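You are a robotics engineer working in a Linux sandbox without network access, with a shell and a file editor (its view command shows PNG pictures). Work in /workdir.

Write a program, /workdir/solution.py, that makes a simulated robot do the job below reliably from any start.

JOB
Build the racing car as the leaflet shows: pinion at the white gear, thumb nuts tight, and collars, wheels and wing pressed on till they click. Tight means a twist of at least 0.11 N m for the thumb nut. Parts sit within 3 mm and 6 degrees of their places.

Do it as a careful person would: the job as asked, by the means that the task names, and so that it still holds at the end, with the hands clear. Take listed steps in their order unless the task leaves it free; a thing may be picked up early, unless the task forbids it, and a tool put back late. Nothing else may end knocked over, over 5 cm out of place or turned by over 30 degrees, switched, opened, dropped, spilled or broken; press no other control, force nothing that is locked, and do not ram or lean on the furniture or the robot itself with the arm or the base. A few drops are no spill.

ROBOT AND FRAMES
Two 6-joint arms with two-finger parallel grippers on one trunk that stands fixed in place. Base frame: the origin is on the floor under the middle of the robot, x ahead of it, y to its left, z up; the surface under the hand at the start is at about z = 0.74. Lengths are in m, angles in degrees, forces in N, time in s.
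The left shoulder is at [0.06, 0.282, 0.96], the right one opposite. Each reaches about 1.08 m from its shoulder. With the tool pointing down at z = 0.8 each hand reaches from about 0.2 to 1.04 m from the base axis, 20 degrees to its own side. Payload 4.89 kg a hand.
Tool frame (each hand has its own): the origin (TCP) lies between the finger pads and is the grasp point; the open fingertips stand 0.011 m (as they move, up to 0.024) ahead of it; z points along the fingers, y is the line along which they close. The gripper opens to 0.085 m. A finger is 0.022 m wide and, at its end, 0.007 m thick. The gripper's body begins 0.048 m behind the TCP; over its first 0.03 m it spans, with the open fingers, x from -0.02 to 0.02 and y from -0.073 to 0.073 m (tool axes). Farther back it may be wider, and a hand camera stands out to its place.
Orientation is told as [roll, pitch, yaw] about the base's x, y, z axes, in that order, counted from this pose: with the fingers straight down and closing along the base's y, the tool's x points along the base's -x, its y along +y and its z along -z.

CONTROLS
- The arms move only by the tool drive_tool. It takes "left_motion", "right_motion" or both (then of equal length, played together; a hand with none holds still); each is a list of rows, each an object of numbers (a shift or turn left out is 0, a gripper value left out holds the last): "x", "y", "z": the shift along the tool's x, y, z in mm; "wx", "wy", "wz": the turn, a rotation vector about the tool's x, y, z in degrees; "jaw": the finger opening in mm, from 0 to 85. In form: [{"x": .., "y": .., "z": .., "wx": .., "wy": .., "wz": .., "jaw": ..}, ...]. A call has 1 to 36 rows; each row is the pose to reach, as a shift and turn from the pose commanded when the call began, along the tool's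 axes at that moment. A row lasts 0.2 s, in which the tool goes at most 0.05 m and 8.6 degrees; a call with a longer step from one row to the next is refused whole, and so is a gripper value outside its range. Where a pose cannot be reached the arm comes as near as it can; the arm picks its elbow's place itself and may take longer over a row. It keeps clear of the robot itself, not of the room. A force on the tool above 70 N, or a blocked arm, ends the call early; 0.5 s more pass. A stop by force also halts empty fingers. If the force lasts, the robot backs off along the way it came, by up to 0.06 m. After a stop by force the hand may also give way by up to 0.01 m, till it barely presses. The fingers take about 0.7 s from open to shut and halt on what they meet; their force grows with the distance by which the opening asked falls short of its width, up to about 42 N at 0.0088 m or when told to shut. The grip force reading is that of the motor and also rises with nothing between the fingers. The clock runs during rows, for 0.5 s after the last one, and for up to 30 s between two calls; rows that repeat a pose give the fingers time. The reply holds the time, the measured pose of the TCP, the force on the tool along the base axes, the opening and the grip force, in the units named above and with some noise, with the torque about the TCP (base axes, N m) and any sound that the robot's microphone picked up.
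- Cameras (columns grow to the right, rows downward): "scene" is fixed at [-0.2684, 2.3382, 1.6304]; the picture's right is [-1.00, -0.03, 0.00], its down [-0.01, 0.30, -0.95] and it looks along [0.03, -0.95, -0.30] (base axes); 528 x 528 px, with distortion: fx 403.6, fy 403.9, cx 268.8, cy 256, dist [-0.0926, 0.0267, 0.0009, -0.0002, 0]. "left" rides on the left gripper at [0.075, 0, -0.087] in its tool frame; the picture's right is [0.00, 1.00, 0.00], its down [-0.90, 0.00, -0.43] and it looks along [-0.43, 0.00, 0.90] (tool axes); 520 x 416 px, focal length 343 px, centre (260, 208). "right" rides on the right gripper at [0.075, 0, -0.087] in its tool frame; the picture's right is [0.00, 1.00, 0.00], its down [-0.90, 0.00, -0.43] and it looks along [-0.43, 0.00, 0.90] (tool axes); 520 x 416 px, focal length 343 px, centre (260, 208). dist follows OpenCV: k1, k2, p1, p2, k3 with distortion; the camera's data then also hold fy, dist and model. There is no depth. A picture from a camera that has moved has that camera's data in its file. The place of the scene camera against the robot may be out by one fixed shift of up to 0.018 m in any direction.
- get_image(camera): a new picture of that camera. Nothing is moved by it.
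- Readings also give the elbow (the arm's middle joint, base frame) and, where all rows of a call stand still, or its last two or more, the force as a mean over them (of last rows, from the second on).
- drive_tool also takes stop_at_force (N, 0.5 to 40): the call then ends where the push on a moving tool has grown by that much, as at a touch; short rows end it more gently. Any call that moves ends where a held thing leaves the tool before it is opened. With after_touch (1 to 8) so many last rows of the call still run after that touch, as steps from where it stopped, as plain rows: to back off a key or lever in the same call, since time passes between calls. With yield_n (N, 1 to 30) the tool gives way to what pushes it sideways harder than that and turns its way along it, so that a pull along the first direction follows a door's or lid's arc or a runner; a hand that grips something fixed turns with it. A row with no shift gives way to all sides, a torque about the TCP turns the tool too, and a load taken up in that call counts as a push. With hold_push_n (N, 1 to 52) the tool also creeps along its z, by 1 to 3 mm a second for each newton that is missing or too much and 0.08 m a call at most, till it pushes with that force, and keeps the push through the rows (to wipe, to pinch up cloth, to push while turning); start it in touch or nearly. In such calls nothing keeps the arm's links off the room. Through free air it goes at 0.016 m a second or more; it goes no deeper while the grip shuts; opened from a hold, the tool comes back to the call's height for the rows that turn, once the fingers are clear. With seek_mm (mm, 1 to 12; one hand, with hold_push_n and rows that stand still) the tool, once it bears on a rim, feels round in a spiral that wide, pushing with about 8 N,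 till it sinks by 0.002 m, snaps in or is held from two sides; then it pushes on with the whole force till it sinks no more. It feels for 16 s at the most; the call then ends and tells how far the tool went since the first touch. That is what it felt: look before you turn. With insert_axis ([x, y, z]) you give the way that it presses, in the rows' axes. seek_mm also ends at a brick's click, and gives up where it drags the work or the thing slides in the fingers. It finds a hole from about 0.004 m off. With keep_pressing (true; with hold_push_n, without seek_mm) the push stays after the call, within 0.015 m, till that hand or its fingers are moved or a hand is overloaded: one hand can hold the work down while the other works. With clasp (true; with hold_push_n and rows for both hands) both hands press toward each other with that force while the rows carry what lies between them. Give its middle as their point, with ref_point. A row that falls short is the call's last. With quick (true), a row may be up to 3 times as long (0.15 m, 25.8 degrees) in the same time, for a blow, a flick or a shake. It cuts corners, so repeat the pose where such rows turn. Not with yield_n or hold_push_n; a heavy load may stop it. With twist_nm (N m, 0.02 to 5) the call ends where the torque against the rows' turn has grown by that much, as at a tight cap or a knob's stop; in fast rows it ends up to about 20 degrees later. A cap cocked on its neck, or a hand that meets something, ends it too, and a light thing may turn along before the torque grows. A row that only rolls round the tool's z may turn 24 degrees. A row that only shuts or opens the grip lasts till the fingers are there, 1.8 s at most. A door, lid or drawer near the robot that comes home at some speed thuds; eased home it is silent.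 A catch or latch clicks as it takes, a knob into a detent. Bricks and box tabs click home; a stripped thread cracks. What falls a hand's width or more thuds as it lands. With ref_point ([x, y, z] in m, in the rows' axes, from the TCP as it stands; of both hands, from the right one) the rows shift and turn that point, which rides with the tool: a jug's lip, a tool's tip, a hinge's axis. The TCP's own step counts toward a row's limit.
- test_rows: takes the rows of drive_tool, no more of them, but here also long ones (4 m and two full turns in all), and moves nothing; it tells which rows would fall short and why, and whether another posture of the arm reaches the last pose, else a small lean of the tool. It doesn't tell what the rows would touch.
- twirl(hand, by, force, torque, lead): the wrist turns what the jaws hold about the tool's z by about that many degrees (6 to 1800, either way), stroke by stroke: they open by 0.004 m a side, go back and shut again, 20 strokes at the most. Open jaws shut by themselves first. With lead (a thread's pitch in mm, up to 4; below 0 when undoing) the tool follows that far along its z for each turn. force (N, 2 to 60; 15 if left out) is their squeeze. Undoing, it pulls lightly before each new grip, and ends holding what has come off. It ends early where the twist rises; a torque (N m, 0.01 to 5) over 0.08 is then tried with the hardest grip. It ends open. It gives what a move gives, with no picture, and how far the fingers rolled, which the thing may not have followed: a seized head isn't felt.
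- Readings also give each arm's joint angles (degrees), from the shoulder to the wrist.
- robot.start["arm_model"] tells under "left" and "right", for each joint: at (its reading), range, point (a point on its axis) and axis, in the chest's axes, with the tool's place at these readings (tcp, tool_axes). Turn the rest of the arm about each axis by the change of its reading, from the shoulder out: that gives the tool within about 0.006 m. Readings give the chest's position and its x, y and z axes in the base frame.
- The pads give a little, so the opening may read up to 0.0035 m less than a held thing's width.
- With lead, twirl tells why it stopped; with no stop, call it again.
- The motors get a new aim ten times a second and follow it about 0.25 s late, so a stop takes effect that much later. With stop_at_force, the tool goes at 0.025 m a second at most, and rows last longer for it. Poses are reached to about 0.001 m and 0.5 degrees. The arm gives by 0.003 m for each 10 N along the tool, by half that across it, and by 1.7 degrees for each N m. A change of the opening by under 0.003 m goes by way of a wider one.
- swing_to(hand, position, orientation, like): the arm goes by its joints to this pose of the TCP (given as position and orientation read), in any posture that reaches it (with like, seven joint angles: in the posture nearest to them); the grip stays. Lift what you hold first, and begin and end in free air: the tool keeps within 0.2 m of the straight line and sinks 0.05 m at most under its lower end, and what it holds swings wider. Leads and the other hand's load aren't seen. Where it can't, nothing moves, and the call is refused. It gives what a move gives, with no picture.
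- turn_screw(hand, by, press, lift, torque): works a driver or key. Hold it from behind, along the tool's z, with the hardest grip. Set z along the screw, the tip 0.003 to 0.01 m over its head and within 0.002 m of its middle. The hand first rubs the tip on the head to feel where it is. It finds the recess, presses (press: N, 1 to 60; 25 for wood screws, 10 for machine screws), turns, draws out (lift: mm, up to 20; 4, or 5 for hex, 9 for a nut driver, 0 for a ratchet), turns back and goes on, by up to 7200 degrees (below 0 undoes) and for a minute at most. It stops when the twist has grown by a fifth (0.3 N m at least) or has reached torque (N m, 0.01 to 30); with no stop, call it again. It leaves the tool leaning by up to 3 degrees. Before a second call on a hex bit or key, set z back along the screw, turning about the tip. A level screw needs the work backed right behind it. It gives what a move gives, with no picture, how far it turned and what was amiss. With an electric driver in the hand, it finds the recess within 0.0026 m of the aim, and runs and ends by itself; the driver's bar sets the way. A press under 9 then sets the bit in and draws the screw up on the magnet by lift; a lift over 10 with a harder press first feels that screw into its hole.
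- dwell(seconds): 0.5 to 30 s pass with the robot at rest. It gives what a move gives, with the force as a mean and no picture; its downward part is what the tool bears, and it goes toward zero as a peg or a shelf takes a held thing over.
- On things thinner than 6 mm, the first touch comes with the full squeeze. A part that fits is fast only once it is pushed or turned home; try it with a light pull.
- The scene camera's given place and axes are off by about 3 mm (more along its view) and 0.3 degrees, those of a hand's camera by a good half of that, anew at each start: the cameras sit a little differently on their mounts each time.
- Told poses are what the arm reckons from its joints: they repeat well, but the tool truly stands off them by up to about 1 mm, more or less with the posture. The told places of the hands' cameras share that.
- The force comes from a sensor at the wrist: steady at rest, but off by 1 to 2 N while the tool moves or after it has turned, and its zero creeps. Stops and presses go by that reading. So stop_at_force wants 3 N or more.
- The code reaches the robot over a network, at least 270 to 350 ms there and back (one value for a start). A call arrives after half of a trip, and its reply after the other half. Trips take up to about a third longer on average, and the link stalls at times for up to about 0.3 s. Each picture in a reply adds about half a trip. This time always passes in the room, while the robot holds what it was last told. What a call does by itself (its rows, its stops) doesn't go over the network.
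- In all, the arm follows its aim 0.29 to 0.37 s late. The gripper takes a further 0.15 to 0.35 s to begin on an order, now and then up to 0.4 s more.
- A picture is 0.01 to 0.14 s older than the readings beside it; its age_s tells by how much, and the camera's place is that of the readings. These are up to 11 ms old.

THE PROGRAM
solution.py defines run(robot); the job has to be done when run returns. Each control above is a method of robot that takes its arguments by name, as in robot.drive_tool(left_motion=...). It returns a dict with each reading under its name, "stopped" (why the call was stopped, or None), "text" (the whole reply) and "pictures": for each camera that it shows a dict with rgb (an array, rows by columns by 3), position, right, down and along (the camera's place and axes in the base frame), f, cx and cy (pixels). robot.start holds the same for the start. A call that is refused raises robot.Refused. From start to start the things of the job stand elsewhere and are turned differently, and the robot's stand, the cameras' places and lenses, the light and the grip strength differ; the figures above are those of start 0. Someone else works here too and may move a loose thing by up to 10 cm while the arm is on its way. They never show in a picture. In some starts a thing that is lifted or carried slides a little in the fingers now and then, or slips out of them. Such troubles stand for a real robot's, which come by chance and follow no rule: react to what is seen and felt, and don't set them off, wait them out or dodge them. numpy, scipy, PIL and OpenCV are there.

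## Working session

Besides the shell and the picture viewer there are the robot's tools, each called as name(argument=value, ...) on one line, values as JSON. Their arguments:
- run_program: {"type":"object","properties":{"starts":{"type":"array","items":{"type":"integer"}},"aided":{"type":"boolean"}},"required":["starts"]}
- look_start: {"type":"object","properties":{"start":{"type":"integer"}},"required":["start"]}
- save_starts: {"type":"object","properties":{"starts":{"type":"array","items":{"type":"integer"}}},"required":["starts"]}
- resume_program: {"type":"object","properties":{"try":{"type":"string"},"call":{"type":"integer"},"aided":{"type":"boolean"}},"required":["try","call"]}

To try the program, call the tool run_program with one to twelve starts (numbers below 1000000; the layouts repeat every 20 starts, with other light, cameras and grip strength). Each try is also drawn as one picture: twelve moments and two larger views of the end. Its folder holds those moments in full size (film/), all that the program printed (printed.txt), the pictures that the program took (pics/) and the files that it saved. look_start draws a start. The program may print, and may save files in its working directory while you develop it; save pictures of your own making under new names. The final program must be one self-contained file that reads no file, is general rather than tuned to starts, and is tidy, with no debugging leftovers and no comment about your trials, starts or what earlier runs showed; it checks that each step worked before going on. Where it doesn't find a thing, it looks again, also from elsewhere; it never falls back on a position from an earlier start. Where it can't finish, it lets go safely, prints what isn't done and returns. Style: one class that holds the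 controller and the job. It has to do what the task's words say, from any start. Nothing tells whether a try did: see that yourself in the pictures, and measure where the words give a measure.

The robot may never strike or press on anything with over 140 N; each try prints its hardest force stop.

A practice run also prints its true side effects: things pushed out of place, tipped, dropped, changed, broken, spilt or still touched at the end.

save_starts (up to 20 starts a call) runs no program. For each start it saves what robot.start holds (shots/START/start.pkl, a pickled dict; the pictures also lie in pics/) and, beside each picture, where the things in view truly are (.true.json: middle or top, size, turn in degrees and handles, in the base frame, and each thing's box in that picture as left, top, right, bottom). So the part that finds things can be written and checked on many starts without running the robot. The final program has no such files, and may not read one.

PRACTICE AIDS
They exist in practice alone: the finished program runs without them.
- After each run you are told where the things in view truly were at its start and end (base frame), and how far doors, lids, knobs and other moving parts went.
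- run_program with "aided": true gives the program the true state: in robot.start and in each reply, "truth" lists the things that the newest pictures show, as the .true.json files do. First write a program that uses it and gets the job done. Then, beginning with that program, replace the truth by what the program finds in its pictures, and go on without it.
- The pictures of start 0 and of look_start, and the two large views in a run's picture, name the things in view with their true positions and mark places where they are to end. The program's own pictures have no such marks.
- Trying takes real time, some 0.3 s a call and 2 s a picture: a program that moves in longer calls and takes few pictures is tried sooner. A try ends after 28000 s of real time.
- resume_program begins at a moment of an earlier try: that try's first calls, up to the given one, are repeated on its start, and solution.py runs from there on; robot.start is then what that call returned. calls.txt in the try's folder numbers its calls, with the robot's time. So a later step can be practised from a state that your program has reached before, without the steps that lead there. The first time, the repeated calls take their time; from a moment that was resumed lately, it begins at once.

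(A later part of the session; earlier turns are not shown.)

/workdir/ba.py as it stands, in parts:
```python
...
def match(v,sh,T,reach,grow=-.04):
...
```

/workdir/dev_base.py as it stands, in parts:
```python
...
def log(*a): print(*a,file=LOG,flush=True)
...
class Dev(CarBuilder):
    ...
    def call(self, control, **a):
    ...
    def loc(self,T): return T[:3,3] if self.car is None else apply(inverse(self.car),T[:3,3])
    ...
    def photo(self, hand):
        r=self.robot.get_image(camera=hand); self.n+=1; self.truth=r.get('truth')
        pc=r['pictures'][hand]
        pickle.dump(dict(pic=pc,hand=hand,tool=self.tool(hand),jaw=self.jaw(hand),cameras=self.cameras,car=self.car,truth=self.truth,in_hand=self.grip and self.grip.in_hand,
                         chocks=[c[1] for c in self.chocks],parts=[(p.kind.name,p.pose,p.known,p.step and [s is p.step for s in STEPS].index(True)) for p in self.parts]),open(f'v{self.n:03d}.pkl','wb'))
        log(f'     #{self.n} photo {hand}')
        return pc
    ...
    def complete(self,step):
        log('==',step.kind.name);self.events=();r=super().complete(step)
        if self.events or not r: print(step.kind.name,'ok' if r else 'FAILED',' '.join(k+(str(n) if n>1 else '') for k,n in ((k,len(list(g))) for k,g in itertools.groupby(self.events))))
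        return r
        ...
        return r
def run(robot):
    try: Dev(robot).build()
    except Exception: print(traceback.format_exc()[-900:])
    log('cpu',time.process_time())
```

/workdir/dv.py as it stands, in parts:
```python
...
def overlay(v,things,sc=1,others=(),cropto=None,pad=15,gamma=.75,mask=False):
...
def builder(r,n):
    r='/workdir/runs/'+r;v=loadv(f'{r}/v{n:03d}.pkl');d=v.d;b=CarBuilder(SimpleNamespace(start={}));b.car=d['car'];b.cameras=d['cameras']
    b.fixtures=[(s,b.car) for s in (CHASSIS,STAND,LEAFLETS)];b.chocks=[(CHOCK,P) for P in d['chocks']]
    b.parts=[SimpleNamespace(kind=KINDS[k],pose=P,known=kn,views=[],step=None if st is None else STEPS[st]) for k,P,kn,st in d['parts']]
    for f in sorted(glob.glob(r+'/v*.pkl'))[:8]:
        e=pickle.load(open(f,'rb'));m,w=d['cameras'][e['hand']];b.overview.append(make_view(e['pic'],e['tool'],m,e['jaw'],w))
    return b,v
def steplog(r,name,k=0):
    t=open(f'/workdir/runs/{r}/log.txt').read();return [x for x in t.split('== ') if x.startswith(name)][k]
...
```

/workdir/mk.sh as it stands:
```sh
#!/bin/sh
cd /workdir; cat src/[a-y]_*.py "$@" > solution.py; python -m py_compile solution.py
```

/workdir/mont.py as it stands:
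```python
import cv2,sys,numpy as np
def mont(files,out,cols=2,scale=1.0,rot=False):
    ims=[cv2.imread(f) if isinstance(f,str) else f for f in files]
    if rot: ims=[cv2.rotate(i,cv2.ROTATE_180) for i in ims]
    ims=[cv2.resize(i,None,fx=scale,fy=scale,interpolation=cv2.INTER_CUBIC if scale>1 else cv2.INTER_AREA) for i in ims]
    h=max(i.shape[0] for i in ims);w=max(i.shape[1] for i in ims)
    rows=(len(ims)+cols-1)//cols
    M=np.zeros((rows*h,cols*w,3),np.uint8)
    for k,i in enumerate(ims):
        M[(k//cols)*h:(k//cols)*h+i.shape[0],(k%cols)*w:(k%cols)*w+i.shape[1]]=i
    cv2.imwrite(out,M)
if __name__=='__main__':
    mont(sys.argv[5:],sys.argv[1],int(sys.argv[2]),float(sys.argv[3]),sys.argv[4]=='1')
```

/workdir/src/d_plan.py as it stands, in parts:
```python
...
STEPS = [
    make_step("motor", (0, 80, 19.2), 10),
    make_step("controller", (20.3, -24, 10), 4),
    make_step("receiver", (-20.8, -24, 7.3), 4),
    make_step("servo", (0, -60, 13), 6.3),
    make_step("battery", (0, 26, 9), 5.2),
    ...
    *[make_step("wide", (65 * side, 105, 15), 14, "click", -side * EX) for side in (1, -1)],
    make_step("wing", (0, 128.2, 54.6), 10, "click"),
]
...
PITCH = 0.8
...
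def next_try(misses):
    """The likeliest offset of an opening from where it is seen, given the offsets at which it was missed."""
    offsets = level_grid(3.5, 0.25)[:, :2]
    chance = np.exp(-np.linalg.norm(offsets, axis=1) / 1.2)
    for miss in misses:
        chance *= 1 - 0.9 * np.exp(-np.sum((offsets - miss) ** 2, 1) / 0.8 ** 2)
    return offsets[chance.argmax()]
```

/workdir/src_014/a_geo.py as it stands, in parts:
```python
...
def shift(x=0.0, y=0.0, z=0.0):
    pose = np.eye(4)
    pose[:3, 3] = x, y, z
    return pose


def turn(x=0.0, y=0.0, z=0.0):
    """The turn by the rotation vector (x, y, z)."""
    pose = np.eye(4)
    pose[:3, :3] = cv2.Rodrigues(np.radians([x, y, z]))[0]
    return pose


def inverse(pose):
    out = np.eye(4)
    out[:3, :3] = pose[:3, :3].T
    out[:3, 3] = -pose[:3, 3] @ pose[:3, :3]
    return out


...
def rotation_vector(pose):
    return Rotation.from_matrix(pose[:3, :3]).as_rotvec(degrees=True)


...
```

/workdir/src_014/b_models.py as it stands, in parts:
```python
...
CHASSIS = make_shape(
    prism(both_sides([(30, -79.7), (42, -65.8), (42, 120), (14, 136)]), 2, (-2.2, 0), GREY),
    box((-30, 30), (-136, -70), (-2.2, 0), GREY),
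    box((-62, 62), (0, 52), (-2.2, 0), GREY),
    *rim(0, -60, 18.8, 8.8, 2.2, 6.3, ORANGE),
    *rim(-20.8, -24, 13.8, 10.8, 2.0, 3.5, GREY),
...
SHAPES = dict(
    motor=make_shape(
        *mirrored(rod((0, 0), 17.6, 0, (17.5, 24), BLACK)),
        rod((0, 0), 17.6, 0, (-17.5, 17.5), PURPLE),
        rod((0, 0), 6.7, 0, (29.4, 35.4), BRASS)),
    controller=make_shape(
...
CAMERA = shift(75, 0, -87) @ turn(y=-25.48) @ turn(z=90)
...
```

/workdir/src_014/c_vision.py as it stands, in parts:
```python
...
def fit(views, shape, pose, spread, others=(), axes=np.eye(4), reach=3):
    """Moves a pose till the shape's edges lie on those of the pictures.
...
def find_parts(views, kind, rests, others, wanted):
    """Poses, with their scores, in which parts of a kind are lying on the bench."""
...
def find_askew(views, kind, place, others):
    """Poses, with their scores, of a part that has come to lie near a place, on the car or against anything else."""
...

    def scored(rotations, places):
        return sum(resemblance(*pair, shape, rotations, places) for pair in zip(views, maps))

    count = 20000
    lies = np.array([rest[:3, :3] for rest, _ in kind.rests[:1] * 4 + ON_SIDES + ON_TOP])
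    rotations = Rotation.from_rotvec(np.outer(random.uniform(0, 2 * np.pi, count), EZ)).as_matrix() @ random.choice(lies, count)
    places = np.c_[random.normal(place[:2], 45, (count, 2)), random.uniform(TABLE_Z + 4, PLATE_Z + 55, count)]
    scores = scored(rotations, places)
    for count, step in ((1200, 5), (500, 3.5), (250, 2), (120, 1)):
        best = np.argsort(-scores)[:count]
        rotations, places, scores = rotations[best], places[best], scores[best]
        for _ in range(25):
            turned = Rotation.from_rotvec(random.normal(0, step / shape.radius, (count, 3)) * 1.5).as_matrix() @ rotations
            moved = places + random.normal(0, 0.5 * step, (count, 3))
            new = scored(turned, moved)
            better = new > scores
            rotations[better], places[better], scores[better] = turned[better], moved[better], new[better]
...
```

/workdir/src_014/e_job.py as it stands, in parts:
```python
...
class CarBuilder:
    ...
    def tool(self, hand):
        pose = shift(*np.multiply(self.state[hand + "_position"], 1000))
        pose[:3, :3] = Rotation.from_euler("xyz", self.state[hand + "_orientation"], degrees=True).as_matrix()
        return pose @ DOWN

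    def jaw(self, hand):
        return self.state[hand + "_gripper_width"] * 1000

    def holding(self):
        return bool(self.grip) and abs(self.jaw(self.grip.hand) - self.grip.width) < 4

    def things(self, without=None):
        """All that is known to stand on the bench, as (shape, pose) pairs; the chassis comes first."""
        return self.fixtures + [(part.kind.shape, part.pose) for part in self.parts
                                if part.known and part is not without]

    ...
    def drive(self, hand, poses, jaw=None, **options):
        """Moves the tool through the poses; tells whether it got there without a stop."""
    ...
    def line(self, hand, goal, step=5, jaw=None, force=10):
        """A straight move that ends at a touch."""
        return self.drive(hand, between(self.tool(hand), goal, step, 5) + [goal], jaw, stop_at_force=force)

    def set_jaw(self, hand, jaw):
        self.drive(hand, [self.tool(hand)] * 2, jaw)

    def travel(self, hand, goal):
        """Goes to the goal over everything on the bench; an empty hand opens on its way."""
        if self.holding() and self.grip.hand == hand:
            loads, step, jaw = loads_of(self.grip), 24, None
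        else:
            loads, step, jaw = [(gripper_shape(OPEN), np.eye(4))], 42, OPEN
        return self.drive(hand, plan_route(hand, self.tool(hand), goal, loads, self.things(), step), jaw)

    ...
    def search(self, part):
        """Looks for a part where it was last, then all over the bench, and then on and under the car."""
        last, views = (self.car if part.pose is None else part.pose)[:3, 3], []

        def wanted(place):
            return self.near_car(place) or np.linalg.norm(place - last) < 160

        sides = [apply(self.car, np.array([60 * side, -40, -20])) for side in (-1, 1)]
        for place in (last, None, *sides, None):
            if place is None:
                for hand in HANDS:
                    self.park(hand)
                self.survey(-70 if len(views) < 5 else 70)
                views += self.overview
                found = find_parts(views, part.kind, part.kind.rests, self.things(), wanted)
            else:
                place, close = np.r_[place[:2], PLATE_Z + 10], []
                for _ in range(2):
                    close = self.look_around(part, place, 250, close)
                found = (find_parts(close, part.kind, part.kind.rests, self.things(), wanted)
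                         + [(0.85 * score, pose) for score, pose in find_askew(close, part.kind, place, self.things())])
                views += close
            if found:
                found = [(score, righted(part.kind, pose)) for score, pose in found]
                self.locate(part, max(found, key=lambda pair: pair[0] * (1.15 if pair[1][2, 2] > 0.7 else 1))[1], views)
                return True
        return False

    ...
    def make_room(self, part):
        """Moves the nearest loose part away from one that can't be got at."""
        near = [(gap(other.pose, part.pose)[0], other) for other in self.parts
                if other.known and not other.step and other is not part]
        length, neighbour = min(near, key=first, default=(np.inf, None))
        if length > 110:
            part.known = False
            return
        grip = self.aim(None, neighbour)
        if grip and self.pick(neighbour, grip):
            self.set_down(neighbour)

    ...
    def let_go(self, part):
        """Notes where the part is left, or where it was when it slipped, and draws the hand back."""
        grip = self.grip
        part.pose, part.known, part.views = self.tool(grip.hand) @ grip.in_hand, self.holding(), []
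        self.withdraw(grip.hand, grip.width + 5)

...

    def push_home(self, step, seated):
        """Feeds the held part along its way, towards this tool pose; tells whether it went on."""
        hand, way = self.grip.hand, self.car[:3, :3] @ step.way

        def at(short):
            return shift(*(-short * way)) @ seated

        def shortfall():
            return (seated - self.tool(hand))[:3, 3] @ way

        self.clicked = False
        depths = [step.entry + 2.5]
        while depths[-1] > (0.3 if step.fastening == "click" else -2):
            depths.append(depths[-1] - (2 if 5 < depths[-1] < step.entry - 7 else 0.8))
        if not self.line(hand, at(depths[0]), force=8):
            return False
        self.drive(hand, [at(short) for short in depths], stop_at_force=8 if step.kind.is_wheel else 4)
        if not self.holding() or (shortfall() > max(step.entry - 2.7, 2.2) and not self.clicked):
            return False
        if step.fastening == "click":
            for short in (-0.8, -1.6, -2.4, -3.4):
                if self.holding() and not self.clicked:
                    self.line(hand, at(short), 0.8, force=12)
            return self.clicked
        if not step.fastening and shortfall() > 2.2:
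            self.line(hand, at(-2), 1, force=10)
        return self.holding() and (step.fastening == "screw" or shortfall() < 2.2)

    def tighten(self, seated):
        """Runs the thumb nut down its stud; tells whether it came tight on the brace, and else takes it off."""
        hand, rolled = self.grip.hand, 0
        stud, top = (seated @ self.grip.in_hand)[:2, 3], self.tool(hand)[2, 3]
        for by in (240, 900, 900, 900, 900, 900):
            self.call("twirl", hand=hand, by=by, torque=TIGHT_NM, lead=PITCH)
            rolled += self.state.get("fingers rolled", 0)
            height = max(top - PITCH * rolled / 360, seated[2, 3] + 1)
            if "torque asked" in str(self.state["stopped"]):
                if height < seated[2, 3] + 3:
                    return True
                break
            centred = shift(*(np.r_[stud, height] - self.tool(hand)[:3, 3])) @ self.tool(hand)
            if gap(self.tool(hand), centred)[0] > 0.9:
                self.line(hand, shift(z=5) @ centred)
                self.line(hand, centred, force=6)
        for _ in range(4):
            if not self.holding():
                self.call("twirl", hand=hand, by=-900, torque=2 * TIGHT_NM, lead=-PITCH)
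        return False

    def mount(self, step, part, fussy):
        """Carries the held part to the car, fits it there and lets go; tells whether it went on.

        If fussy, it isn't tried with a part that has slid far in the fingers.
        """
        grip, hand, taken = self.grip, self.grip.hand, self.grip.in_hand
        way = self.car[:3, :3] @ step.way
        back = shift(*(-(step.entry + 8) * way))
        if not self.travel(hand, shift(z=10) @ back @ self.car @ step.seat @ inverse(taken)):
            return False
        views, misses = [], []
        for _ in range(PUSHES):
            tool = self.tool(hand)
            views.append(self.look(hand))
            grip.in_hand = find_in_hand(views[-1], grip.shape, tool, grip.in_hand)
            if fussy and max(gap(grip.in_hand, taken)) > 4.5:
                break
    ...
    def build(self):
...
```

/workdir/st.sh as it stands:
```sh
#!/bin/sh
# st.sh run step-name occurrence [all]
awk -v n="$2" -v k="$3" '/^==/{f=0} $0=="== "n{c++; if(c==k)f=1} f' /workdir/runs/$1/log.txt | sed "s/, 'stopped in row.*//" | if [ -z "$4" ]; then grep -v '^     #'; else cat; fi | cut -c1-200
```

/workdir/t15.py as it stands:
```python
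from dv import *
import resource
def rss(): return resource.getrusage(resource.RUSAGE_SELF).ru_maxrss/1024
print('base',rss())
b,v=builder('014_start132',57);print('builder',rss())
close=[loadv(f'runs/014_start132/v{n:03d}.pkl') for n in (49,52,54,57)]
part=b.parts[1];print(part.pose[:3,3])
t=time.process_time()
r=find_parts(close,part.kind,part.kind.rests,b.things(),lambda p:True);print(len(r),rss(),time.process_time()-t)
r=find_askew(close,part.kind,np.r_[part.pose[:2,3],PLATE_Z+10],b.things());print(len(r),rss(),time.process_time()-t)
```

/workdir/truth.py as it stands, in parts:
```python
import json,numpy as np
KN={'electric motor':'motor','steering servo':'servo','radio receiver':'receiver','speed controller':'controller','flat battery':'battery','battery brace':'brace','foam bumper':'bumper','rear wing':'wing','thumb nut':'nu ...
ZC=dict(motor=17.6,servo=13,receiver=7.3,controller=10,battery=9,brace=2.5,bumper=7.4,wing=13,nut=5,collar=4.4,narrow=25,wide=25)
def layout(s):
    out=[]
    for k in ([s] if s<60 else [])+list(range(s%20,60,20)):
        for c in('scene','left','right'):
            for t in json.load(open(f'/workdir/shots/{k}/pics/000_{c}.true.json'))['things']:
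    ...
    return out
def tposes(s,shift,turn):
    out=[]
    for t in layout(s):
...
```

```bash
cd /workdir; cat > t16.py <<'E'
from dv import *
ims=[]
for r,k in (('014_start128',0),('014_start128',1),('014_start125',0)):
    t=steplog(r,'nut',k);n=int(re.findall(r'#(\d+) photo \w+\n   find_in_hand',t)[1])
    b,v=builder(r,n);d=v.d;T=d['tool']@d['in_hand']
    hiding=[(SHAPES['nut'],T)]+b.things()[3:]
    for sp in ((1.5,1.5,.5,.1,.1,.3),(1.5,1.5,1.5,.1,.1,.3),(3,3,3,1,1,1)):
        car=fit([v],CHASSIS,b.car,sp,hiding,reach=4);e=inverse(b.car)@car;print(r,n,e[:3,3],rotation_vector(e),(e@STEPS[6+k].seat-STEPS[6+k].seat)[:3,3])
    print((inverse(CAMERA)@d['cameras'][d['hand']][0])[:3,3])
    ims.append(overlay(v,[(CHASSIS,car)]+hiding,2))
cv2.imwrite('o.png',np.vstack(ims[:2]))
E
python t16.py
```

```text
014_start128 179 [ 0.5  -0.31 -0.09] [0.   0.   0.08] [ 0.46 -0.23 -0.09]
014_start128 179 [ 0.27 -0.4  -1.01] [ 0.   -0.    0.02] [ 0.27 -0.38 -1.01]
014_start128 179 [ 0.18 -0.38 -1.3 ] [-0.04  0.03 -0.01] [ 0.2  -0.37 -1.34]
[ 1.31 -0.64 -0.05]
014_start128 229 [ 0.39  0.14 -0.02] [-0.   -0.01  0.18] [ 0.31 -0.04 -0.03]
014_start128 229 [ 0.38  0.16 -0.12] [-0.   -0.01  0.18] [ 0.29 -0.01 -0.13]
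014_start128 229 [ 0.66  0.17 -0.14] [-0.21 -0.11  0.33] [ 0.46 -0.05 -0.35]
[ 1.31 -0.64 -0.05]
014_start125 234 [ 0.21 -0.35  0.04] [ 0.   -0.    0.11] [ 0.16 -0.25  0.04]
014_start125 234 [ 0.33 -0.33  0.32] [ 0.   -0.    0.12] [ 0.27 -0.23  0.32]
014_start125 234 [ 0.42 -0.42  0.74] [-0.1  -0.23  0.51] [0.07 0.12 0.91]
[-0.17  0.17 -1.15]
```

View /workdir/o.png

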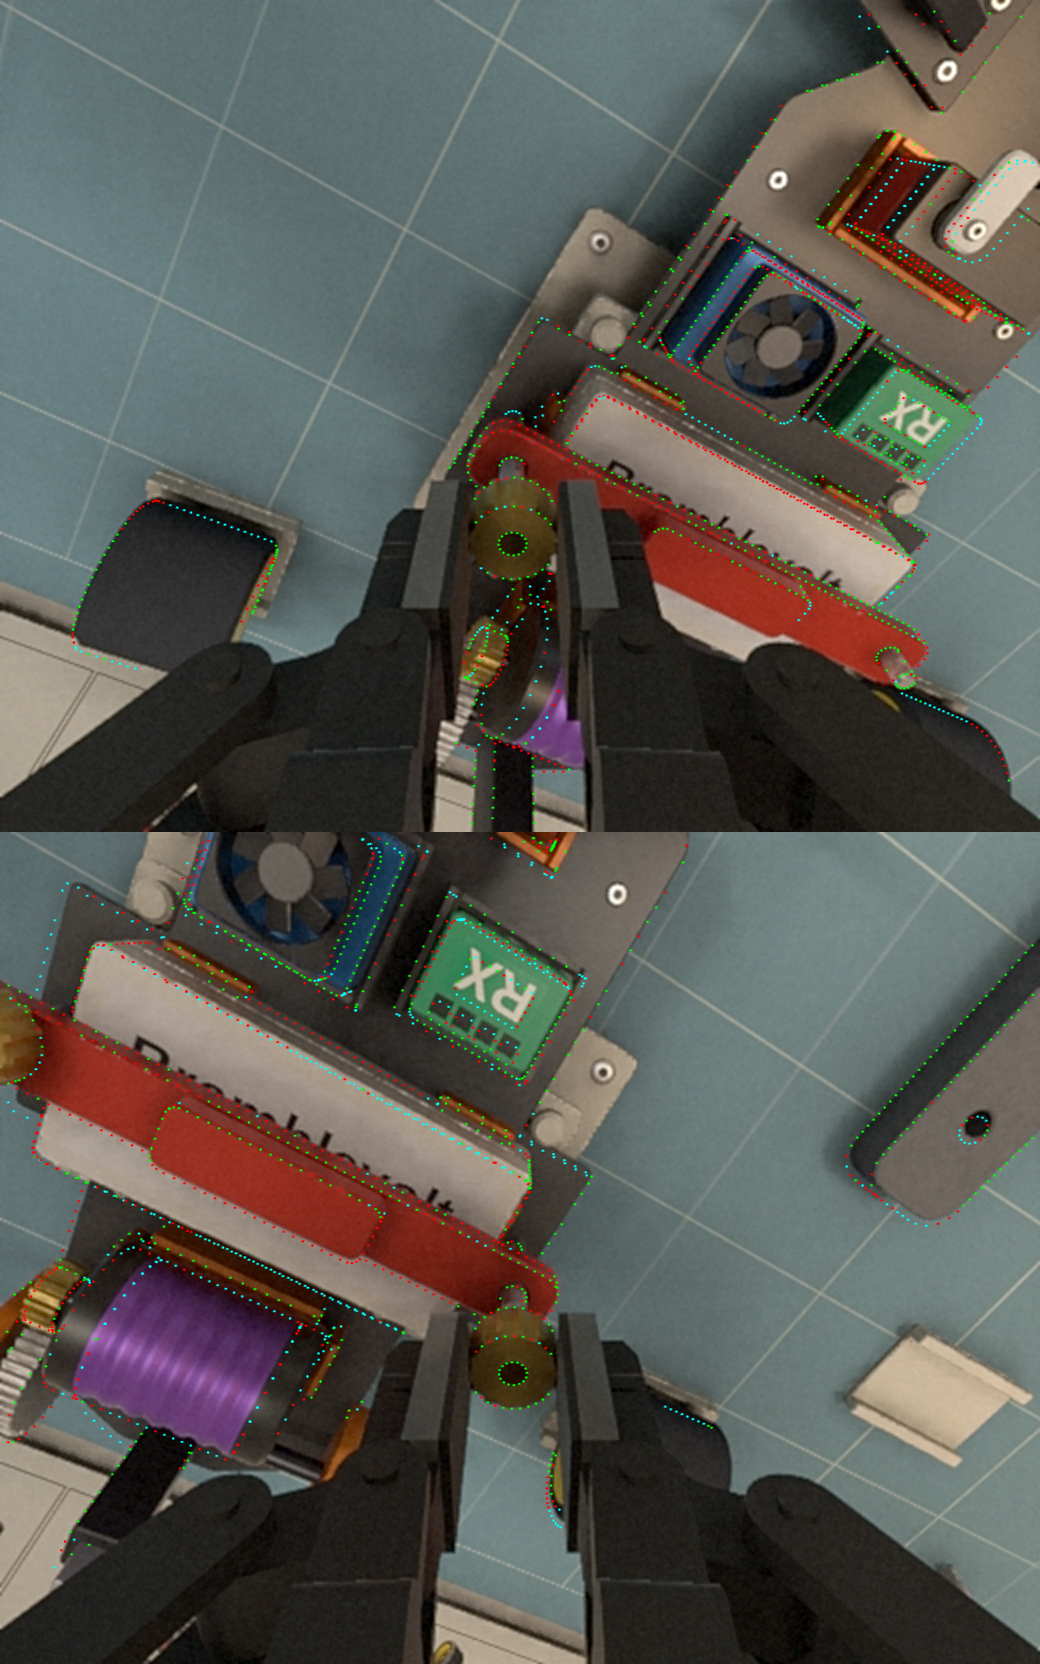

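```bash
cd /workdir; cat ed.py; cat > e1.py <<'E'
from ed import *
J='src/e_job.py';V='src/c_vision.py';P='src/d_plan.py'
s=open(J).read()
a=s.index('    def push_home');b=s.index('    def tighten')
s=s[:a]+'''    def push_home(self, step, seated):
        """Feeds the held part along its way, towards this tool pose; tells whether it went on.

        Where the part is stopped on a lead-in, it goes on from where that has steered it.
        """
        hand, way = self.grip.hand, self.car[:3, :3] @ step.way
        engaged = max(step.entry - 2.7, 2.2)

        def at(short):
            return shift(*(-short * way)) @ seated

        def shortfall():
            return (seated - self.tool(hand))[:3, 3] @ way

        self.clicked = False
        depths = [step.entry + 2.5]
        while depths[-1] > (0.3 if step.fastening == "click" else -2):
            depths.append(depths[-1] - (2 if 5 < depths[-1] < step.entry - 7 else 0.8))
        if not self.line(hand, at(depths[0]), force=8):
            return False
        for force in (4, 6, 7, 7, 7):
            before = shortfall()
            self.drive(hand, [at(short) for short in depths if short < before],
                       stop_at_force=8 if step.kind.is_wheel else force)
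            if self.clicked or not (self.holding() and engaged < shortfall() < before - 0.25):
                break
            seated = shift(*(self.tool(hand) - at(shortfall()))[:3, 3]) @ seated
        if not self.holding() or (shortfall() > engaged and not self.clicked):
            return False
        if step.fastening == "click":
            for short in (-0.8, -1.6, -2.4, -3.4):
                if self.holding() and not self.clicked:
                    self.line(hand, at(short), 0.8, force=12)
            return self.clicked
        if not step.fastening and shortfall() > 2.2:
            self.line(hand, at(-2), 1, force=10)
        return self.holding() and (step.fastening == "screw" or shortfall() < 2.2)

'''+s[b:]
def rep(s,a,b):
    assert s.count(a)==1,(a,s.count(a));return s.replace(a,b)
s=rep(s,'''        part.known = False
        if not self.drive(hand, grip.way_out, stop_at_force=14):''','''        part.known, part.views = False, []
        if not (self.drive(hand, grip.way_out, stop_at_force=14) and self.holding()):''')
s=rep(s,'''part.pose, part.known, part.views = self.tool(grip.hand) @ grip.in_hand, self.holding(), []''','''part.pose, part.known = self.tool(grip.hand) @ grip.in_hand, self.holding()''')
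s=rep(s,'''        if not self.travel(hand, shift(z=10) @ back @ self.car @ step.seat @ inverse(taken)):''','''        if not (self.travel(hand, shift(z=10) @ back @ self.car @ step.seat @ inverse(taken)) and self.holding()):''')
s=rep(s,'''                found = (find_parts(close, part.kind, part.kind.rests, self.things(), wanted)
                         + [(0.85 * score, pose) for score, pose in find_askew(close, part.kind, place, self.things())])
''','''                found = find_parts(close, part.kind, part.kind.rests, self.things(), wanted)
                if all(score < 1.5 * part.kind.least for score, _ in found):
                    found += [(0.85 * score, pose) for score, pose in find_askew(close, part.kind, place, self.things())]
''')
open(J,'w').write(s)
s=open(V).read()
s=rep(s,'''    scores = scored(rotations, places)
    for count''','''    scores = np.concatenate([scored(*batch) for batch in zip(np.split(rotations, 20), np.split(places, 20))])
    for count''')
open(V,'w').write(s)
s=open(P).read()
s=rep(s,'(0, 128.2, 54.6)','(0, 129.1, 54.6)')
s=rep(s,'''    chance = np.exp(-np.linalg.norm(offsets, axis=1) / 1.2)''','''    chance = np.exp(-np.linalg.norm(offsets / (0.9, 1.5), axis=1))''')
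s=rep(s,'''    """The likeliest offset of an opening from where it is seen, given the offsets at which it was missed."""''','''    """The likeliest offset of an opening, across and along the camera's sight, given those at which it was missed."""''')
open(P,'w').write(s)
E
python e1.py; python t15.py; cat > bias.py <<'E'
import re,glob,sys,numpy as np,collections
np.set_printoptions(suppress=True,precision=1,linewidth=200)
arr=lambda s:np.array(s.split(),float)
S=collections.defaultdict(list)
for pat in sys.argv[1:]:
  for f in sorted(glob.glob(f'runs/{pat}_*/log.txt')):
    i=-1
    for l in open(f):
        if l.startswith('=='): i+=1;k=(i,l.split()[1])
        m=re.match(r'   push at \[(.*?)\]',l)
        if m: at=arr(m[1])
        m=re.match(r'   pushed True off \[(.*?)\]',l)
        if m: S[k].append(np.r_[at[:2]+arr(m[1])[:2],arr(m[1])])
for k in sorted(S):
    a=np.array(S[k]);print(k[1],len(a),a.mean(0),a.std(0),'z',a[:,4].min(),a[:,4].max())
E
python bias.py 014
```

```text
def sub(f,a,b):
    f='/workdir/src/'+f if not f.startswith('/') else f
    s=open(f).read();assert s.count(a)==1,(f,a,s.count(a));open(f,'w').write(s.replace(a,b))
def between_(f,a,b,new):
    f='/workdir/src/'+f if not f.startswith('/') else f
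    s=open(f).read();assert s.count(a)==1,(a,s.count(a));i=s.index(a);j=s.index(b,i+1);open(f,'w').write(s[:i]+new+s[j:])
base 100.109375
builder 144.41015625
[690.82  -9.31 793.59]
8 241.484375 2.920692057
0 242.53515625 8.411331620999999
motor 12 [-0.3  0.2  0.  -0.   1. ] [0.7 0.5 0.4 0.3 0.7] z -0.3 2.2
controller 11 [-0.3  0.1 -0.1 -0.   0.5] [0.4 0.6 0.2 0.3 0.6] z -0.6 1.3
receiver 11 [-0.1  0.4  0.   0.1  0.1] [0.4 0.5 0.2 0.3 0.4] z -0.6 0.9
servo 11 [0.  0.1 0.  0.1 0.1] [0.6 0.5 0.3 0.3 0.5] z -1.3 0.7
battery 10 [0.2 0.3 0.  0.1 0.3] [0.4 0.5 0.2 0.5 0.6] z -0.6 1.3
brace 10 [-0.4  0.4 -0.1  0.2  0.8] [0.5 0.4 0.4 0.3 0.4] z -0.1 1.3
nut 10 [0.2 0.  0.  0.2 6.3] [0.4 0.7 0.4 0.2 0.4] z 5.6 6.7
nut 10 [-0.  -0.1 -0.   0.2  6.3] [0.4 0.7 0.3 0.2 0.4] z 5.8 6.9
bumper 10 [ 0.2  0.3  0.1  0.1 -0.7] [0.7 0.4 0.5 0.2 1.1] z -2.0 1.7
collar 9 [0.3 0.  0.1 0.1 0.2] [1.  0.6 0.2 0.2 0.7] z -1.3 1.0
collar 9 [ 0.1 -0.1  0.2  0.   0.5] [0.7 0.4 0.2 0.2 0.2] z 0.3 0.9
narrow 9 [-1.9 -0.1 -1.7 -0.2  0.3] [0.5 0.5 0.2 0.3 0.2] z 0.0 0.6
narrow 9 [ 1.6  0.1  1.9 -0.2  0.3] [0.6 0.5 0.5 0.3 0.2] z -0.0 0.7
wide 9 [-1.9  0.5 -1.6  0.   0.6] [0.2 0.4 0.3 0.2 0.4] z -0.0 1.2
wide 9 [ 0.9 -0.   1.2  0.1  0.6] [0.6 0.4 0.8 0.3 0.2] z 0.2 1.0
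wing 9 [-0.1  1.3 -0.4  0.8  0.2] [0.6 0.6 0.4 0.6 0.4] z -0.6 0.7
```

```bash
cd /workdir; cat > dev_torque.py <<'E'

class Tq(Dev):
    def tighten(self,seated):
        r=super().tighten(seated);h=self.grip.hand
        print('twirl:',self.state['text'][:0],self.state['stopped'])
        if r and self.loc(seated)[0]<0:
            self.set_jaw(h,0);T=self.tool(h);out=[]
            for a in range(0,26,2):
                self.drive(h,[T@turn(z=a)]*4);m=self.state[h+'_moment'][2];self.photo(h)
                t=min((t for t in self.truth if t['name']=='thumb nut'),key=lambda t:np.linalg.norm(np.array(t['centre'])*1000-T[:3,3]))
                out.append((a,m,t['yaw']))
                if abs(m)>.3: break
            print(out)
        return r
del STEPS[8:]
def run(robot):
    try: Tq(robot).build()
    except Exception: print(traceback.format_exc()[-900:])
E
sed -i 's/^del STEPS\[8:\]//' dev_torque.py; python - <<'E'
s=open('/workdir/dev_torque.py').read()
s=s.replace("def run(robot)","    def complete(self,step): return step.kind.name!='bumper' and super().complete(step)\ndef run(robot)")
open('/workdir/dev_torque.py','w').write(s)
E
./mk.sh dev_base.py dev_torque.py
```

```text
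(no output)
```

run_program(starts=[123,125,128], aided=true)

```text
start 123: the program ran to its end; ended at 815 s after 228 calls; force stops 0; side effects: none; picture: runs/015_start123/film.png
truly, at the start (base frame, m): electric motor middle [0.517, 0.301, 0.758], turned -106.0 degrees; steering servo middle [0.432, 0.155, 0.755], turned -136.0 degrees; radio receiver middle [0.857, 0.263, 0.747], turned 107.0 degrees; flat battery middle [0.636, -0.409, 0.749], turned -139.0 degrees; battery brace middle [0.391, -0.176, 0.746], turned 16.0 degrees; foam bumper middle [0.633, 0.349, 0.748], turned -8.0 degrees; rear wing middle [0.766, 0.179, 0.753], turned -92.0 degrees; thumb nut middle [0.814, -0.417, 0.745], turned 103.0 degrees; post collar middle [0.548, 0.188, 0.744], turned -89.0 degrees; narrow foam wheel middle [0.506, 0.095, 0.765], turned -180.0 degrees; wide foam wheel middle [0.7, 0.212, 0.765], turned 172.0 degrees; thumb nut middle [0.709, -0.321, 0.745], turned 24.0 degrees; post collar middle [0.545, -0.241, 0.744], turned -124.0 degrees; narrow foam wheel middle [0.652, -0.232, 0.765], turned -1.0 degrees; wide foam wheel middle [0.73, -0.186, 0.765], turned 7.0 degrees; chock middle [0.652, -0.232, 0.744], turned -91.0 degrees
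truly, at the end (base frame, m): electric motor middle [0.706, -0.046, 0.787], turned -90.0 degrees; steering servo middle [0.562, -0.039, 0.783], turned -90.0 degrees; radio receiver middle [0.602, -0.019, 0.775], turned -90.0 degrees; speed controller middle [0.602, -0.06, 0.778], turned -90.0 degrees; flat battery middle [0.652, -0.04, 0.777], turned 89.0 degrees; foam bumper middle [0.633, 0.349, 0.748], turned -8.0 degrees; rear wing middle [0.766, 0.179, 0.753], turned -92.0 degrees; narrow foam wheel middle [0.506, 0.095, 0.765], turned -180.0 degrees; wide foam wheel middle [0.7, 0.212, 0.765], turned 172.0 degrees; post collar middle [0.545, -0.241, 0.744], turned -124.0 degrees; narrow foam wheel middle [0.652, -0.232, 0.765], turned -1.0 degrees; wide foam wheel middle [0.73, -0.186, 0.765], turned 7.0 degrees; bump stop middle [0.6, -0.498, 0.746], turned -90.0 degrees; threaded collar middle [0.6, -0.56, 0.744], turned -90.0 degrees; shock body middle [0.624, -0.625, 0.762], turned -90.0 degrees; shock rest middle [0.61, -0.625, 0.752], turned -90.0 degrees
motor ok jam3
controller ok DROP search
twirl:  the twist at the wrist rose to the torque asked for
twirl:  the twist at the wrist rose to the torque asked for
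[(0, -0.03, 35.0), (2, 0.04, 34.0), (4, 0.08, 34.0), (6, 0.08, 33.0), (8, 0.07, 31.0), (10, 0.08, 30.0), (12, 0.07, 29.0), (14, 0.15, 29.0), (16, 0.04, 29.0), (18, 0.04, 28.0), (20, 0.06, 28.0), (22, 0.06, 27.0), (24, 0.06, 27.0)]
Not fitted: bumper, collar, collar, narrow, narrow, wide, wide, wing

start 125: the program ran to its end; ended at 823 s after 235 calls; force stops 0; side effects: none; picture: runs/015_start125/film.png
truly, at the start (base frame, m): electric motor middle [0.488, 0.164, 0.758], turned 20.0 degrees; steering servo middle [0.54, 0.051, 0.755], turned 137.0 degrees; radio receiver middle [0.993, 0.271, 0.747], turned -121.0 degrees; speed controller middle [0.845, -0.378, 0.75], turned -58.0 degrees; flat battery middle [0.604, -0.318, 0.749], turned 106.0 degrees; battery brace middle [0.815, -0.299, 0.746], turned 174.0 degrees; foam bumper middle [0.614, 0.339, 0.748], turned 168.0 degrees; rear wing middle [0.867, 0.258, 0.753], turned -90.0 degrees; thumb nut middle [0.749, -0.253, 0.745], turned -7.0 degrees; post collar middle [0.669, 0.263, 0.744], turned -120.0 degrees; narrow foam wheel middle [0.712, 0.158, 0.765], turned -177.0 degrees; wide foam wheel middle [0.806, 0.197, 0.765], turned 156.0 degrees; thumb nut middle [0.735, -0.105, 0.745], turned -149.0 degrees; narrow foam wheel middle [0.758, -0.168, 0.765], turned 18.0 degrees; wide foam wheel middle [0.676, -0.111, 0.765], turned -36.0 degrees; bump stop middle [0.7, -0.448, 0.746], turned -90.0 degrees
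truly, at the end (base frame, m): electric motor middle [0.806, 0.004, 0.787], turned -90.0 degrees; steering servo middle [0.663, 0.01, 0.783], turned -91.0 degrees; radio receiver middle [0.702, 0.031, 0.775], turned -91.0 degrees; speed controller middle [0.702, -0.009, 0.778], turned 89.0 degrees; flat battery middle [0.752, 0.01, 0.777], turned -91.0 degrees; battery brace middle [0.753, 0.01, 0.792], turned -91.0 degrees; foam bumper middle [0.614, 0.339, 0.748], turned 168.0 degrees; rear wing middle [0.867, 0.258, 0.753], turned -90.0 degrees; narrow foam wheel middle [0.712, 0.158, 0.765], turned -177.0 degrees; wide foam wheel middle [0.806, 0.197, 0.765], turned 156.0 degrees; thumb nut middle [0.751, -0.045, 0.797], turned -178.0 degrees; narrow foam wheel middle [0.758, -0.168, 0.765], turned 18.0 degrees; wide foam wheel middle [0.676, -0.111, 0.765], turned -36.0 degrees; bump stop middle [0.7, -0.448, 0.746], turned -90.0 degrees; threaded collar middle [0.7, -0.51, 0.744], turned -90.0 degrees; shock body middle [0.724, -0.575, 0.762], turned -90.0 degrees
motor ok jam2
receiver ok relay
servo ok DROP search
twirl:  the twist at the wrist rose to the torque asked for
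twirl:  the twist at the wrist rose to the torque asked for
[(0, 0.02, -115.0), (2, 0.11, -116.0), (4, 0.11, -116.0), (6, 0.12, -117.0), (8, 0.1, -117.0), (10, 0.1, -117.0), (12, 0.11, -118.0), (14, 0.1, -118.0), (16, 0.12, -118.0), (18, 0.08, -118.0), (20, 0.06, -118.0), (22, 0.07, -119.0), (24, 0.07, -119.0)]
Not fitted: bumper, collar, collar, narrow, narrow, wide, wide, wing

start 128: the program ran to its end; ended at 946 s after 284 calls; force stops 0; side effects: none; picture: runs/015_start128/film.png
truly, at the start (base frame, m): electric motor middle [0.729, 0.317, 0.758], turned -70.0 degrees; steering servo middle [0.919, 0.304, 0.755], turned 165.0 degrees; radio receiver middle [0.743, 0.112, 0.747], turned 27.0 degrees; speed controller middle [1.005, -0.325, 0.75], turned 0.0 degrees; flat battery middle [0.511, -0.196, 0.749], turned -50.0 degrees; battery brace middle [0.774, -0.348, 0.746], turned -179.0 degrees; foam bumper middle [0.647, 0.103, 0.748], turned -4.0 degrees; rear wing middle [0.835, 0.188, 0.753], turned -64.0 degrees; thumb nut middle [0.865, -0.204, 0.745], turned -123.0 degrees; post collar middle [0.625, 0.261, 0.744], turned -46.0 degrees; narrow foam wheel middle [0.546, 0.069, 0.765], turned 146.0 degrees; wide foam wheel middle [0.799, 0.085, 0.765], turned -177.0 degrees; thumb nut middle [0.91, -0.402, 0.745], turned 47.0 degrees; post collar middle [0.593, -0.225, 0.744], turned -148.0 degrees; narrow foam wheel middle [0.623, -0.151, 0.765], turned -20.0 degrees; wide foam wheel middle [0.848, -0.149, 0.765], turned 5.0 degrees
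truly, at the end (base frame, m): electric motor middle [0.806, -0.045, 0.787], turned -90.0 degrees; steering servo middle [0.663, -0.039, 0.783], turned -91.0 degrees; radio receiver middle [0.702, -0.018, 0.775], turned -91.0 degrees; speed controller middle [0.702, -0.059, 0.778], turned -91.0 degrees; foam bumper middle [0.647, 0.103, 0.748], turned -4.0 degrees; rear wing middle [0.835, 0.188, 0.753], turned -64.0 degrees; narrow foam wheel middle [0.546, 0.069, 0.765], turned 146.0 degrees; wide foam wheel middle [0.799, 0.085, 0.765], turned -177.0 degrees; post collar middle [0.593, -0.225, 0.744], turned -148.0 degrees; narrow foam wheel middle [0.623, -0.151, 0.765], turned -20.0 degrees; bump stop middle [0.7, -0.498, 0.746], turned -90.0 degrees; threaded collar middle [0.7, -0.56, 0.744], turned -90.0 degrees
motor ok DROP search
controller ok relay
servo ok regrip
brace ok DROP search
twirl:  the twist at the wrist rose to the torque asked for
twirl:  the twist at the wrist rose to the torque asked for
[(0, -0.03, -57.0), (2, 0.07, -59.0), (4, 0.07, -61.0), (6, 0.09, -63.0), (8, 0.07, -63.0), (10, 0.14, -64.0), (12, 0.15, -66.0), (14, 0.13, -68.0), (16, 0.14, -69.0), (18, 0.14, -71.0), (20, 0.16, -72.0), (22, 0.17, -73.0), (24, 0.16, -74.0)]
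nut ok jam4
Not fitted: bumper, collar, collar, narrow, narrow, wide, wide, wing
```

```bash
cd /workdir; for s in 123 128; do ./st.sh 015_start$s nut 2 all | grep -B2 -A3 twirl | cut -c1-190; done; grep -n twirl runs/015_start125/calls.txt; grep -h twirl runs/015_start123/log.txt | tail -1
```

```text
     #192 t=604.3 drive r 19 [4] p=[-54.8  25.8  55.1] F=[-0.1 -0.3  0.2] w=18.1 {'stopped': 'touch row 12'
   pushed True off [0.4 0.1 6.2]
     #193 t=622.7 twirl r 0 [240, 0.15, 0.8] p=[-55.1  26.2  54.6] F=[ 1.6  1.6 -0.2] w=27.9 {'fingers rolled': 240.0, 'strokes': 3}
     #194 t=683.9 twirl r 0 [900, 0.15, 0.8] p=[-55.4  26.1  53.1] F=[1.9 1.2 0.2] w=27.9 {'fingers rolled': 900.0, 'strokes': 7}
     #195 t=745.7 twirl r 0 [900, 0.15, 0.8] p=[-55.2  26.   51.3] F=[2.  1.6 0.2] w=27.6 {'fingers rolled': 900.0, 'strokes': 7}
     #196 t=771.6 twirl r 0 [900, 0.15, 0.8] p=[-54.9  26.4  50.8] F=[-1.2 -1.2 -0.3] w=27.6 {'stopped': 'the twist at the wrist rose to the torque asked for', 'fingers rolled': 139.0, 'stro
   tight True [ 0.7 -0.3  1.9]
     #197 t=773.4 drive r 2  p=[-55.   26.3  50.8] F=[-1.3 -1.2  0. ] w=17.3 
     #198 t=775.2 drive r 4  p=[-55.   26.3  50.8] F=[-1.5 -0.9 -0.1] w=17.3 
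     #242 t=724.5 drive r 19 [4] p=[-55.8  24.8  55.8] F=[0.5 0.7 0.2] w=18.0 {'stopped': 'touch row 13'
   pushed True off [0.2 0.  6.2]
     #243 t=743.4 twirl r 0 [240, 0.15, 0.8] p=[-54.8  25.   55.1] F=[ 2.9  2.8 -2.3] w=28.0 {'fingers rolled': 240.0, 'strokes': 3}
     #244 t=745.0 drive r 3 [10] p=[-56.8  24.6  60.2] F=[ 0.2 -0.2 -0.2] w=28.0 
     #245 t=746.4 drive r 2 [6] p=[-56.5  24.4  55.8] F=[0.  0.3 0.8] w=28.0 
     #246 t=809.9 twirl r 0 [900, 0.15, 0.8] p=[-54.9  24.9  54.6] F=[-0.4  0.   0.2] w=27.6 {'fingers rolled': 900.0, 'strokes': 6}
     #247 t=811.3 drive r 2 [10] p=[-55.9  24.6  58.7] F=[-0.1  0.  -0.2] w=27.6 
     #248 t=812.9 drive r 3 [6] p=[-55.8  24.6  52.5] F=[-0.2  0.8  0.1] w=27.6 
     #249 t=876.0 twirl r 0 [900, 0.15, 0.8] p=[-55.1  25.9  49.7] F=[-0.1 -0.4  0. ] w=27.6 {'fingers rolled': 900.0, 'strokes': 6}
     #250 t=877.7 drive r 3 [10] p=[-55.5  23.8  56.7] F=[0.4 0.8 0. ] w=27.6 
     #251 t=879.4 drive r 3 [6] p=[-55.7  25.2  51.7] F=[-0.3 -0.4 -0.2] w=27.6 
     #252 t=904.6 twirl r 0 [900, 0.15, 0.8] p=[-55.4  25.3  50.2] F=[-3.9 -4.1  2.8] w=27.6 {'stopped': 'the twist at the wrist rose to the torque asked for', 'fingers rolled': 138.0, 'stro
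   tight True [ 0.5 -0.6  0.6]
     #253 t=906.4 drive r 2  p=[-55.4  25.3  50.2] F=[-4.1 -4.3  2.9] w=17.2 
     #254 t=908.2 drive r 4  p=[-55.4  25.3  50.2] F=[-4.1 -4.1  2.9] w=17.2 
178:178 427.2 s twirl
179:179 490.4 s twirl
180:180 553.5 s twirl
181:181 578.6 s twirl
198:198 629.6 s twirl
199:199 690.6 s twirl
202:202 755.1 s twirl
203:203 779.4 s twirl
     #196 t=771.6 twirl r 0 [900, 0.15, 0.8] p=[-54.9  26.4  50.8] F=[-1.2 -1.2 -0.3] w=27.6 {'stopped': 'the twist at the wrist rose to the torque asked for', 'fingers rolled': 139.0, 'strokes': 4}
```

```bash
cd /workdir; cat > dev_torque.py <<'E'

class Tq(Dev):
    def yaw(self):
        tr=self.robot.get_image(camera='right')['truth'];T=self.tool('right')
        return min((t for t in tr if t['name']=='thumb nut'),key=lambda t:np.linalg.norm(np.array(t['centre'])*1000-T[:3,3]))['yaw']
    def roll(self,angles,look=True):
        h='right';T=self.tool(h);out=[]
        for a in angles:
            self.drive(h,[T@turn(z=a)]*5);out.append(f"{a}:{self.state[h+'_moment'][2]}"+(f"/{self.yaw():.0f}" if look else ''))
        print(' '.join(out),'grip',self.state['right_grip_force'],self.jaw(h))
    def build(self):
        h='right'
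        self.roll([0,4,8,4,0,-4,-8,-4,0],False)
        for tq in (0.15,0.25,0.4):
            y=self.yaw();self.call('twirl',hand=h,by=240,torque=tq,lead=PITCH)
            print(tq,self.state['stopped'],self.state.get('fingers rolled'),self.state.get('strokes'),'yaw',y,self.yaw(),self.state.get('heard'))
        self.set_jaw(h,0);self.roll(range(0,-66,-5))
def run(robot):
    try: Tq(robot).build()
    except Exception: print(traceback.format_exc()[-900:])
E
./mk.sh dev_base.py dev_torque.py
```

```text
(no output)
```

resume_program(try="015_start123", call=196, aided=true)

```text
start 123: the program ran to its end; ended at 888 s after 47 calls; force stops 0; side effects: pan nut is still touched; picture: runs/016_start123/film.png
truly, at the start (base frame, m): electric motor middle [0.517, 0.301, 0.758], turned -106.0 degrees; steering servo middle [0.432, 0.155, 0.755], turned -136.0 degrees; radio receiver middle [0.857, 0.263, 0.747], turned 107.0 degrees; flat battery middle [0.636, -0.409, 0.749], turned -139.0 degrees; battery brace middle [0.391, -0.176, 0.746], turned 16.0 degrees; foam bumper middle [0.633, 0.349, 0.748], turned -8.0 degrees; rear wing middle [0.766, 0.179, 0.753], turned -92.0 degrees; thumb nut middle [0.814, -0.417, 0.745], turned 103.0 degrees; post collar middle [0.548, 0.188, 0.744], turned -89.0 degrees; narrow foam wheel middle [0.506, 0.095, 0.765], turned -180.0 degrees; wide foam wheel middle [0.7, 0.212, 0.765], turned 172.0 degrees; thumb nut middle [0.709, -0.321, 0.745], turned 24.0 degrees; post collar middle [0.545, -0.241, 0.744], turned -124.0 degrees; narrow foam wheel middle [0.652, -0.232, 0.765], turned -1.0 degrees; wide foam wheel middle [0.73, -0.186, 0.765], turned 7.0 degrees; chock middle [0.652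, -0.232, 0.744], turned -91.0 degrees
truly, at the end (base frame, m): electric motor middle [0.706, -0.045, 0.787], turned -89.0 degrees; steering servo middle [0.563, -0.041, 0.783], turned -90.0 degrees; radio receiver middle [0.602, -0.02, 0.775], turned -89.0 degrees; speed controller middle [0.602, -0.061, 0.778], turned -89.0 degrees; flat battery middle [0.652, -0.04, 0.777], turned 90.0 degrees; battery brace middle [0.652, -0.041, 0.792], turned 90.0 degrees; foam bumper middle [0.633, 0.349, 0.748], turned -8.0 degrees; rear wing middle [0.766, 0.179, 0.753], turned -92.0 degrees; thumb nut middle [0.652, 0.015, 0.797], turned 59.0 degrees; post collar middle [0.548, 0.188, 0.744], turned -89.0 degrees; narrow foam wheel middle [0.506, 0.095, 0.765], turned -180.0 degrees; wide foam wheel middle [0.7, 0.212, 0.765], turned 172.0 degrees; wide foam wheel middle [0.73, -0.186, 0.765], turned 7.0 degrees; racing car chassis middle [0.626, -0.041, 0.793], turned -90.0 degrees; chock middle [0.64, 0.165, 0.744], turned -90.0 degrees; chock middle [0.506, 0.095, 0.744], turned -90.0 degrees
0:-0.02 4:-0.06 8:-0.05 4:-0.03 0:-0.05 -4:-0.05 -8:-0.05 -4:-0.08 0:-0.06 grip 0.0 27.599999999999998
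0.15 the twist at the wrist rose to the torque asked for 1.0 2 yaw 35.0 30.0 None
0.25 None 240.0 3 yaw 30.0 24.0 None
0.4 None 240.0 3 yaw 24.0 23.0 None
0:0.11/23 -5:-0.03/24 -10:0.06/25 -15:0.03/25 -20:0.07/25 -25:0.03/25 -30:-0.02/26 -35:0.0/29 -40:-0.02/34 -45:0.01/39 -50:0.01/44 -55:-0.01/49 -60:0.0/54 -65:-0.02/59 grip 25.0 17.7
```

resume_program(try="015_start128", call=252, aided=true)

```text
start 128: the program ran to its end; ended at 1010 s after 47 calls; force stops 0; side effects: pan nut is still touched; picture: runs/017_start128/film.png
truly, at the start (base frame, m): electric motor middle [0.729, 0.317, 0.758], turned -70.0 degrees; steering servo middle [0.919, 0.304, 0.755], turned 165.0 degrees; radio receiver middle [0.743, 0.112, 0.747], turned 27.0 degrees; speed controller middle [1.005, -0.325, 0.75], turned 0.0 degrees; flat battery middle [0.511, -0.196, 0.749], turned -50.0 degrees; battery brace middle [0.774, -0.348, 0.746], turned -179.0 degrees; foam bumper middle [0.647, 0.103, 0.748], turned -4.0 degrees; rear wing middle [0.835, 0.188, 0.753], turned -64.0 degrees; thumb nut middle [0.865, -0.204, 0.745], turned -123.0 degrees; post collar middle [0.625, 0.261, 0.744], turned -46.0 degrees; narrow foam wheel middle [0.546, 0.069, 0.765], turned 146.0 degrees; wide foam wheel middle [0.799, 0.085, 0.765], turned -177.0 degrees; thumb nut middle [0.91, -0.402, 0.745], turned 47.0 degrees; post collar middle [0.593, -0.225, 0.744], turned -148.0 degrees; narrow foam wheel middle [0.623, -0.151, 0.765], turned -20.0 degrees; wide foam wheel middle [0.848, -0.149, 0.765], turned 5.0 degrees
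truly, at the end (base frame, m): electric motor middle [0.807, -0.044, 0.787], turned -90.0 degrees; steering servo middle [0.664, -0.039, 0.785], turned -90.0 degrees; radio receiver middle [0.702, -0.018, 0.776], turned -90.0 degrees; speed controller middle [0.703, -0.059, 0.779], turned -90.0 degrees; flat battery middle [0.753, -0.039, 0.777], turned -90.0 degrees; battery brace middle [0.753, -0.039, 0.792], turned 90.0 degrees; foam bumper middle [0.647, 0.103, 0.748], turned -4.0 degrees; rear wing middle [0.835, 0.188, 0.753], turned -64.0 degrees; thumb nut middle [0.753, -0.094, 0.797], turned -30.0 degrees; post collar middle [0.625, 0.261, 0.744], turned -46.0 degrees; narrow foam wheel middle [0.546, 0.069, 0.765], turned 146.0 degrees; wide foam wheel middle [0.799, 0.085, 0.765], turned -177.0 degrees; thumb nut middle [0.753, 0.016, 0.797], turned -44.0 degrees; narrow foam wheel middle [0.623, -0.151, 0.765], turned -20.0 degrees; wide foam wheel middle [0.848, -0.149, 0.765], turned 5.0 degrees; racing car chassis middle [0.727, -0.039, 0.793], turned -90.0 degrees
0:-0.03 4:-0.03 8:-0.02 4:-0.02 0:-0.04 -4:-0.04 -8:-0.04 -4:-0.03 0:-0.03 grip 0.1 27.599999999999998
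0.15 the twist at the wrist rose to the torque asked for 1.0 2 yaw -57.0 -62.0 None
0.25 the twist at the wrist rose to the torque asked for 1.0 2 yaw -62.0 -72.0 None
0.4 None 240.0 3 yaw -72.0 -79.0 None
0:0.0/-79 -5:-0.17/-78 -10:-0.13/-78 -15:-0.11/-77 -20:-0.08/-77 -25:-0.11/-77 -30:-0.16/-76 -35:-0.17/-73 -40:-0.14/-69 -45:-0.14/-64 -50:-0.13/-59 -55:-0.09/-54 -60:-0.07/-49 -65:-0.08/-44 grip 35.9 17.6
```

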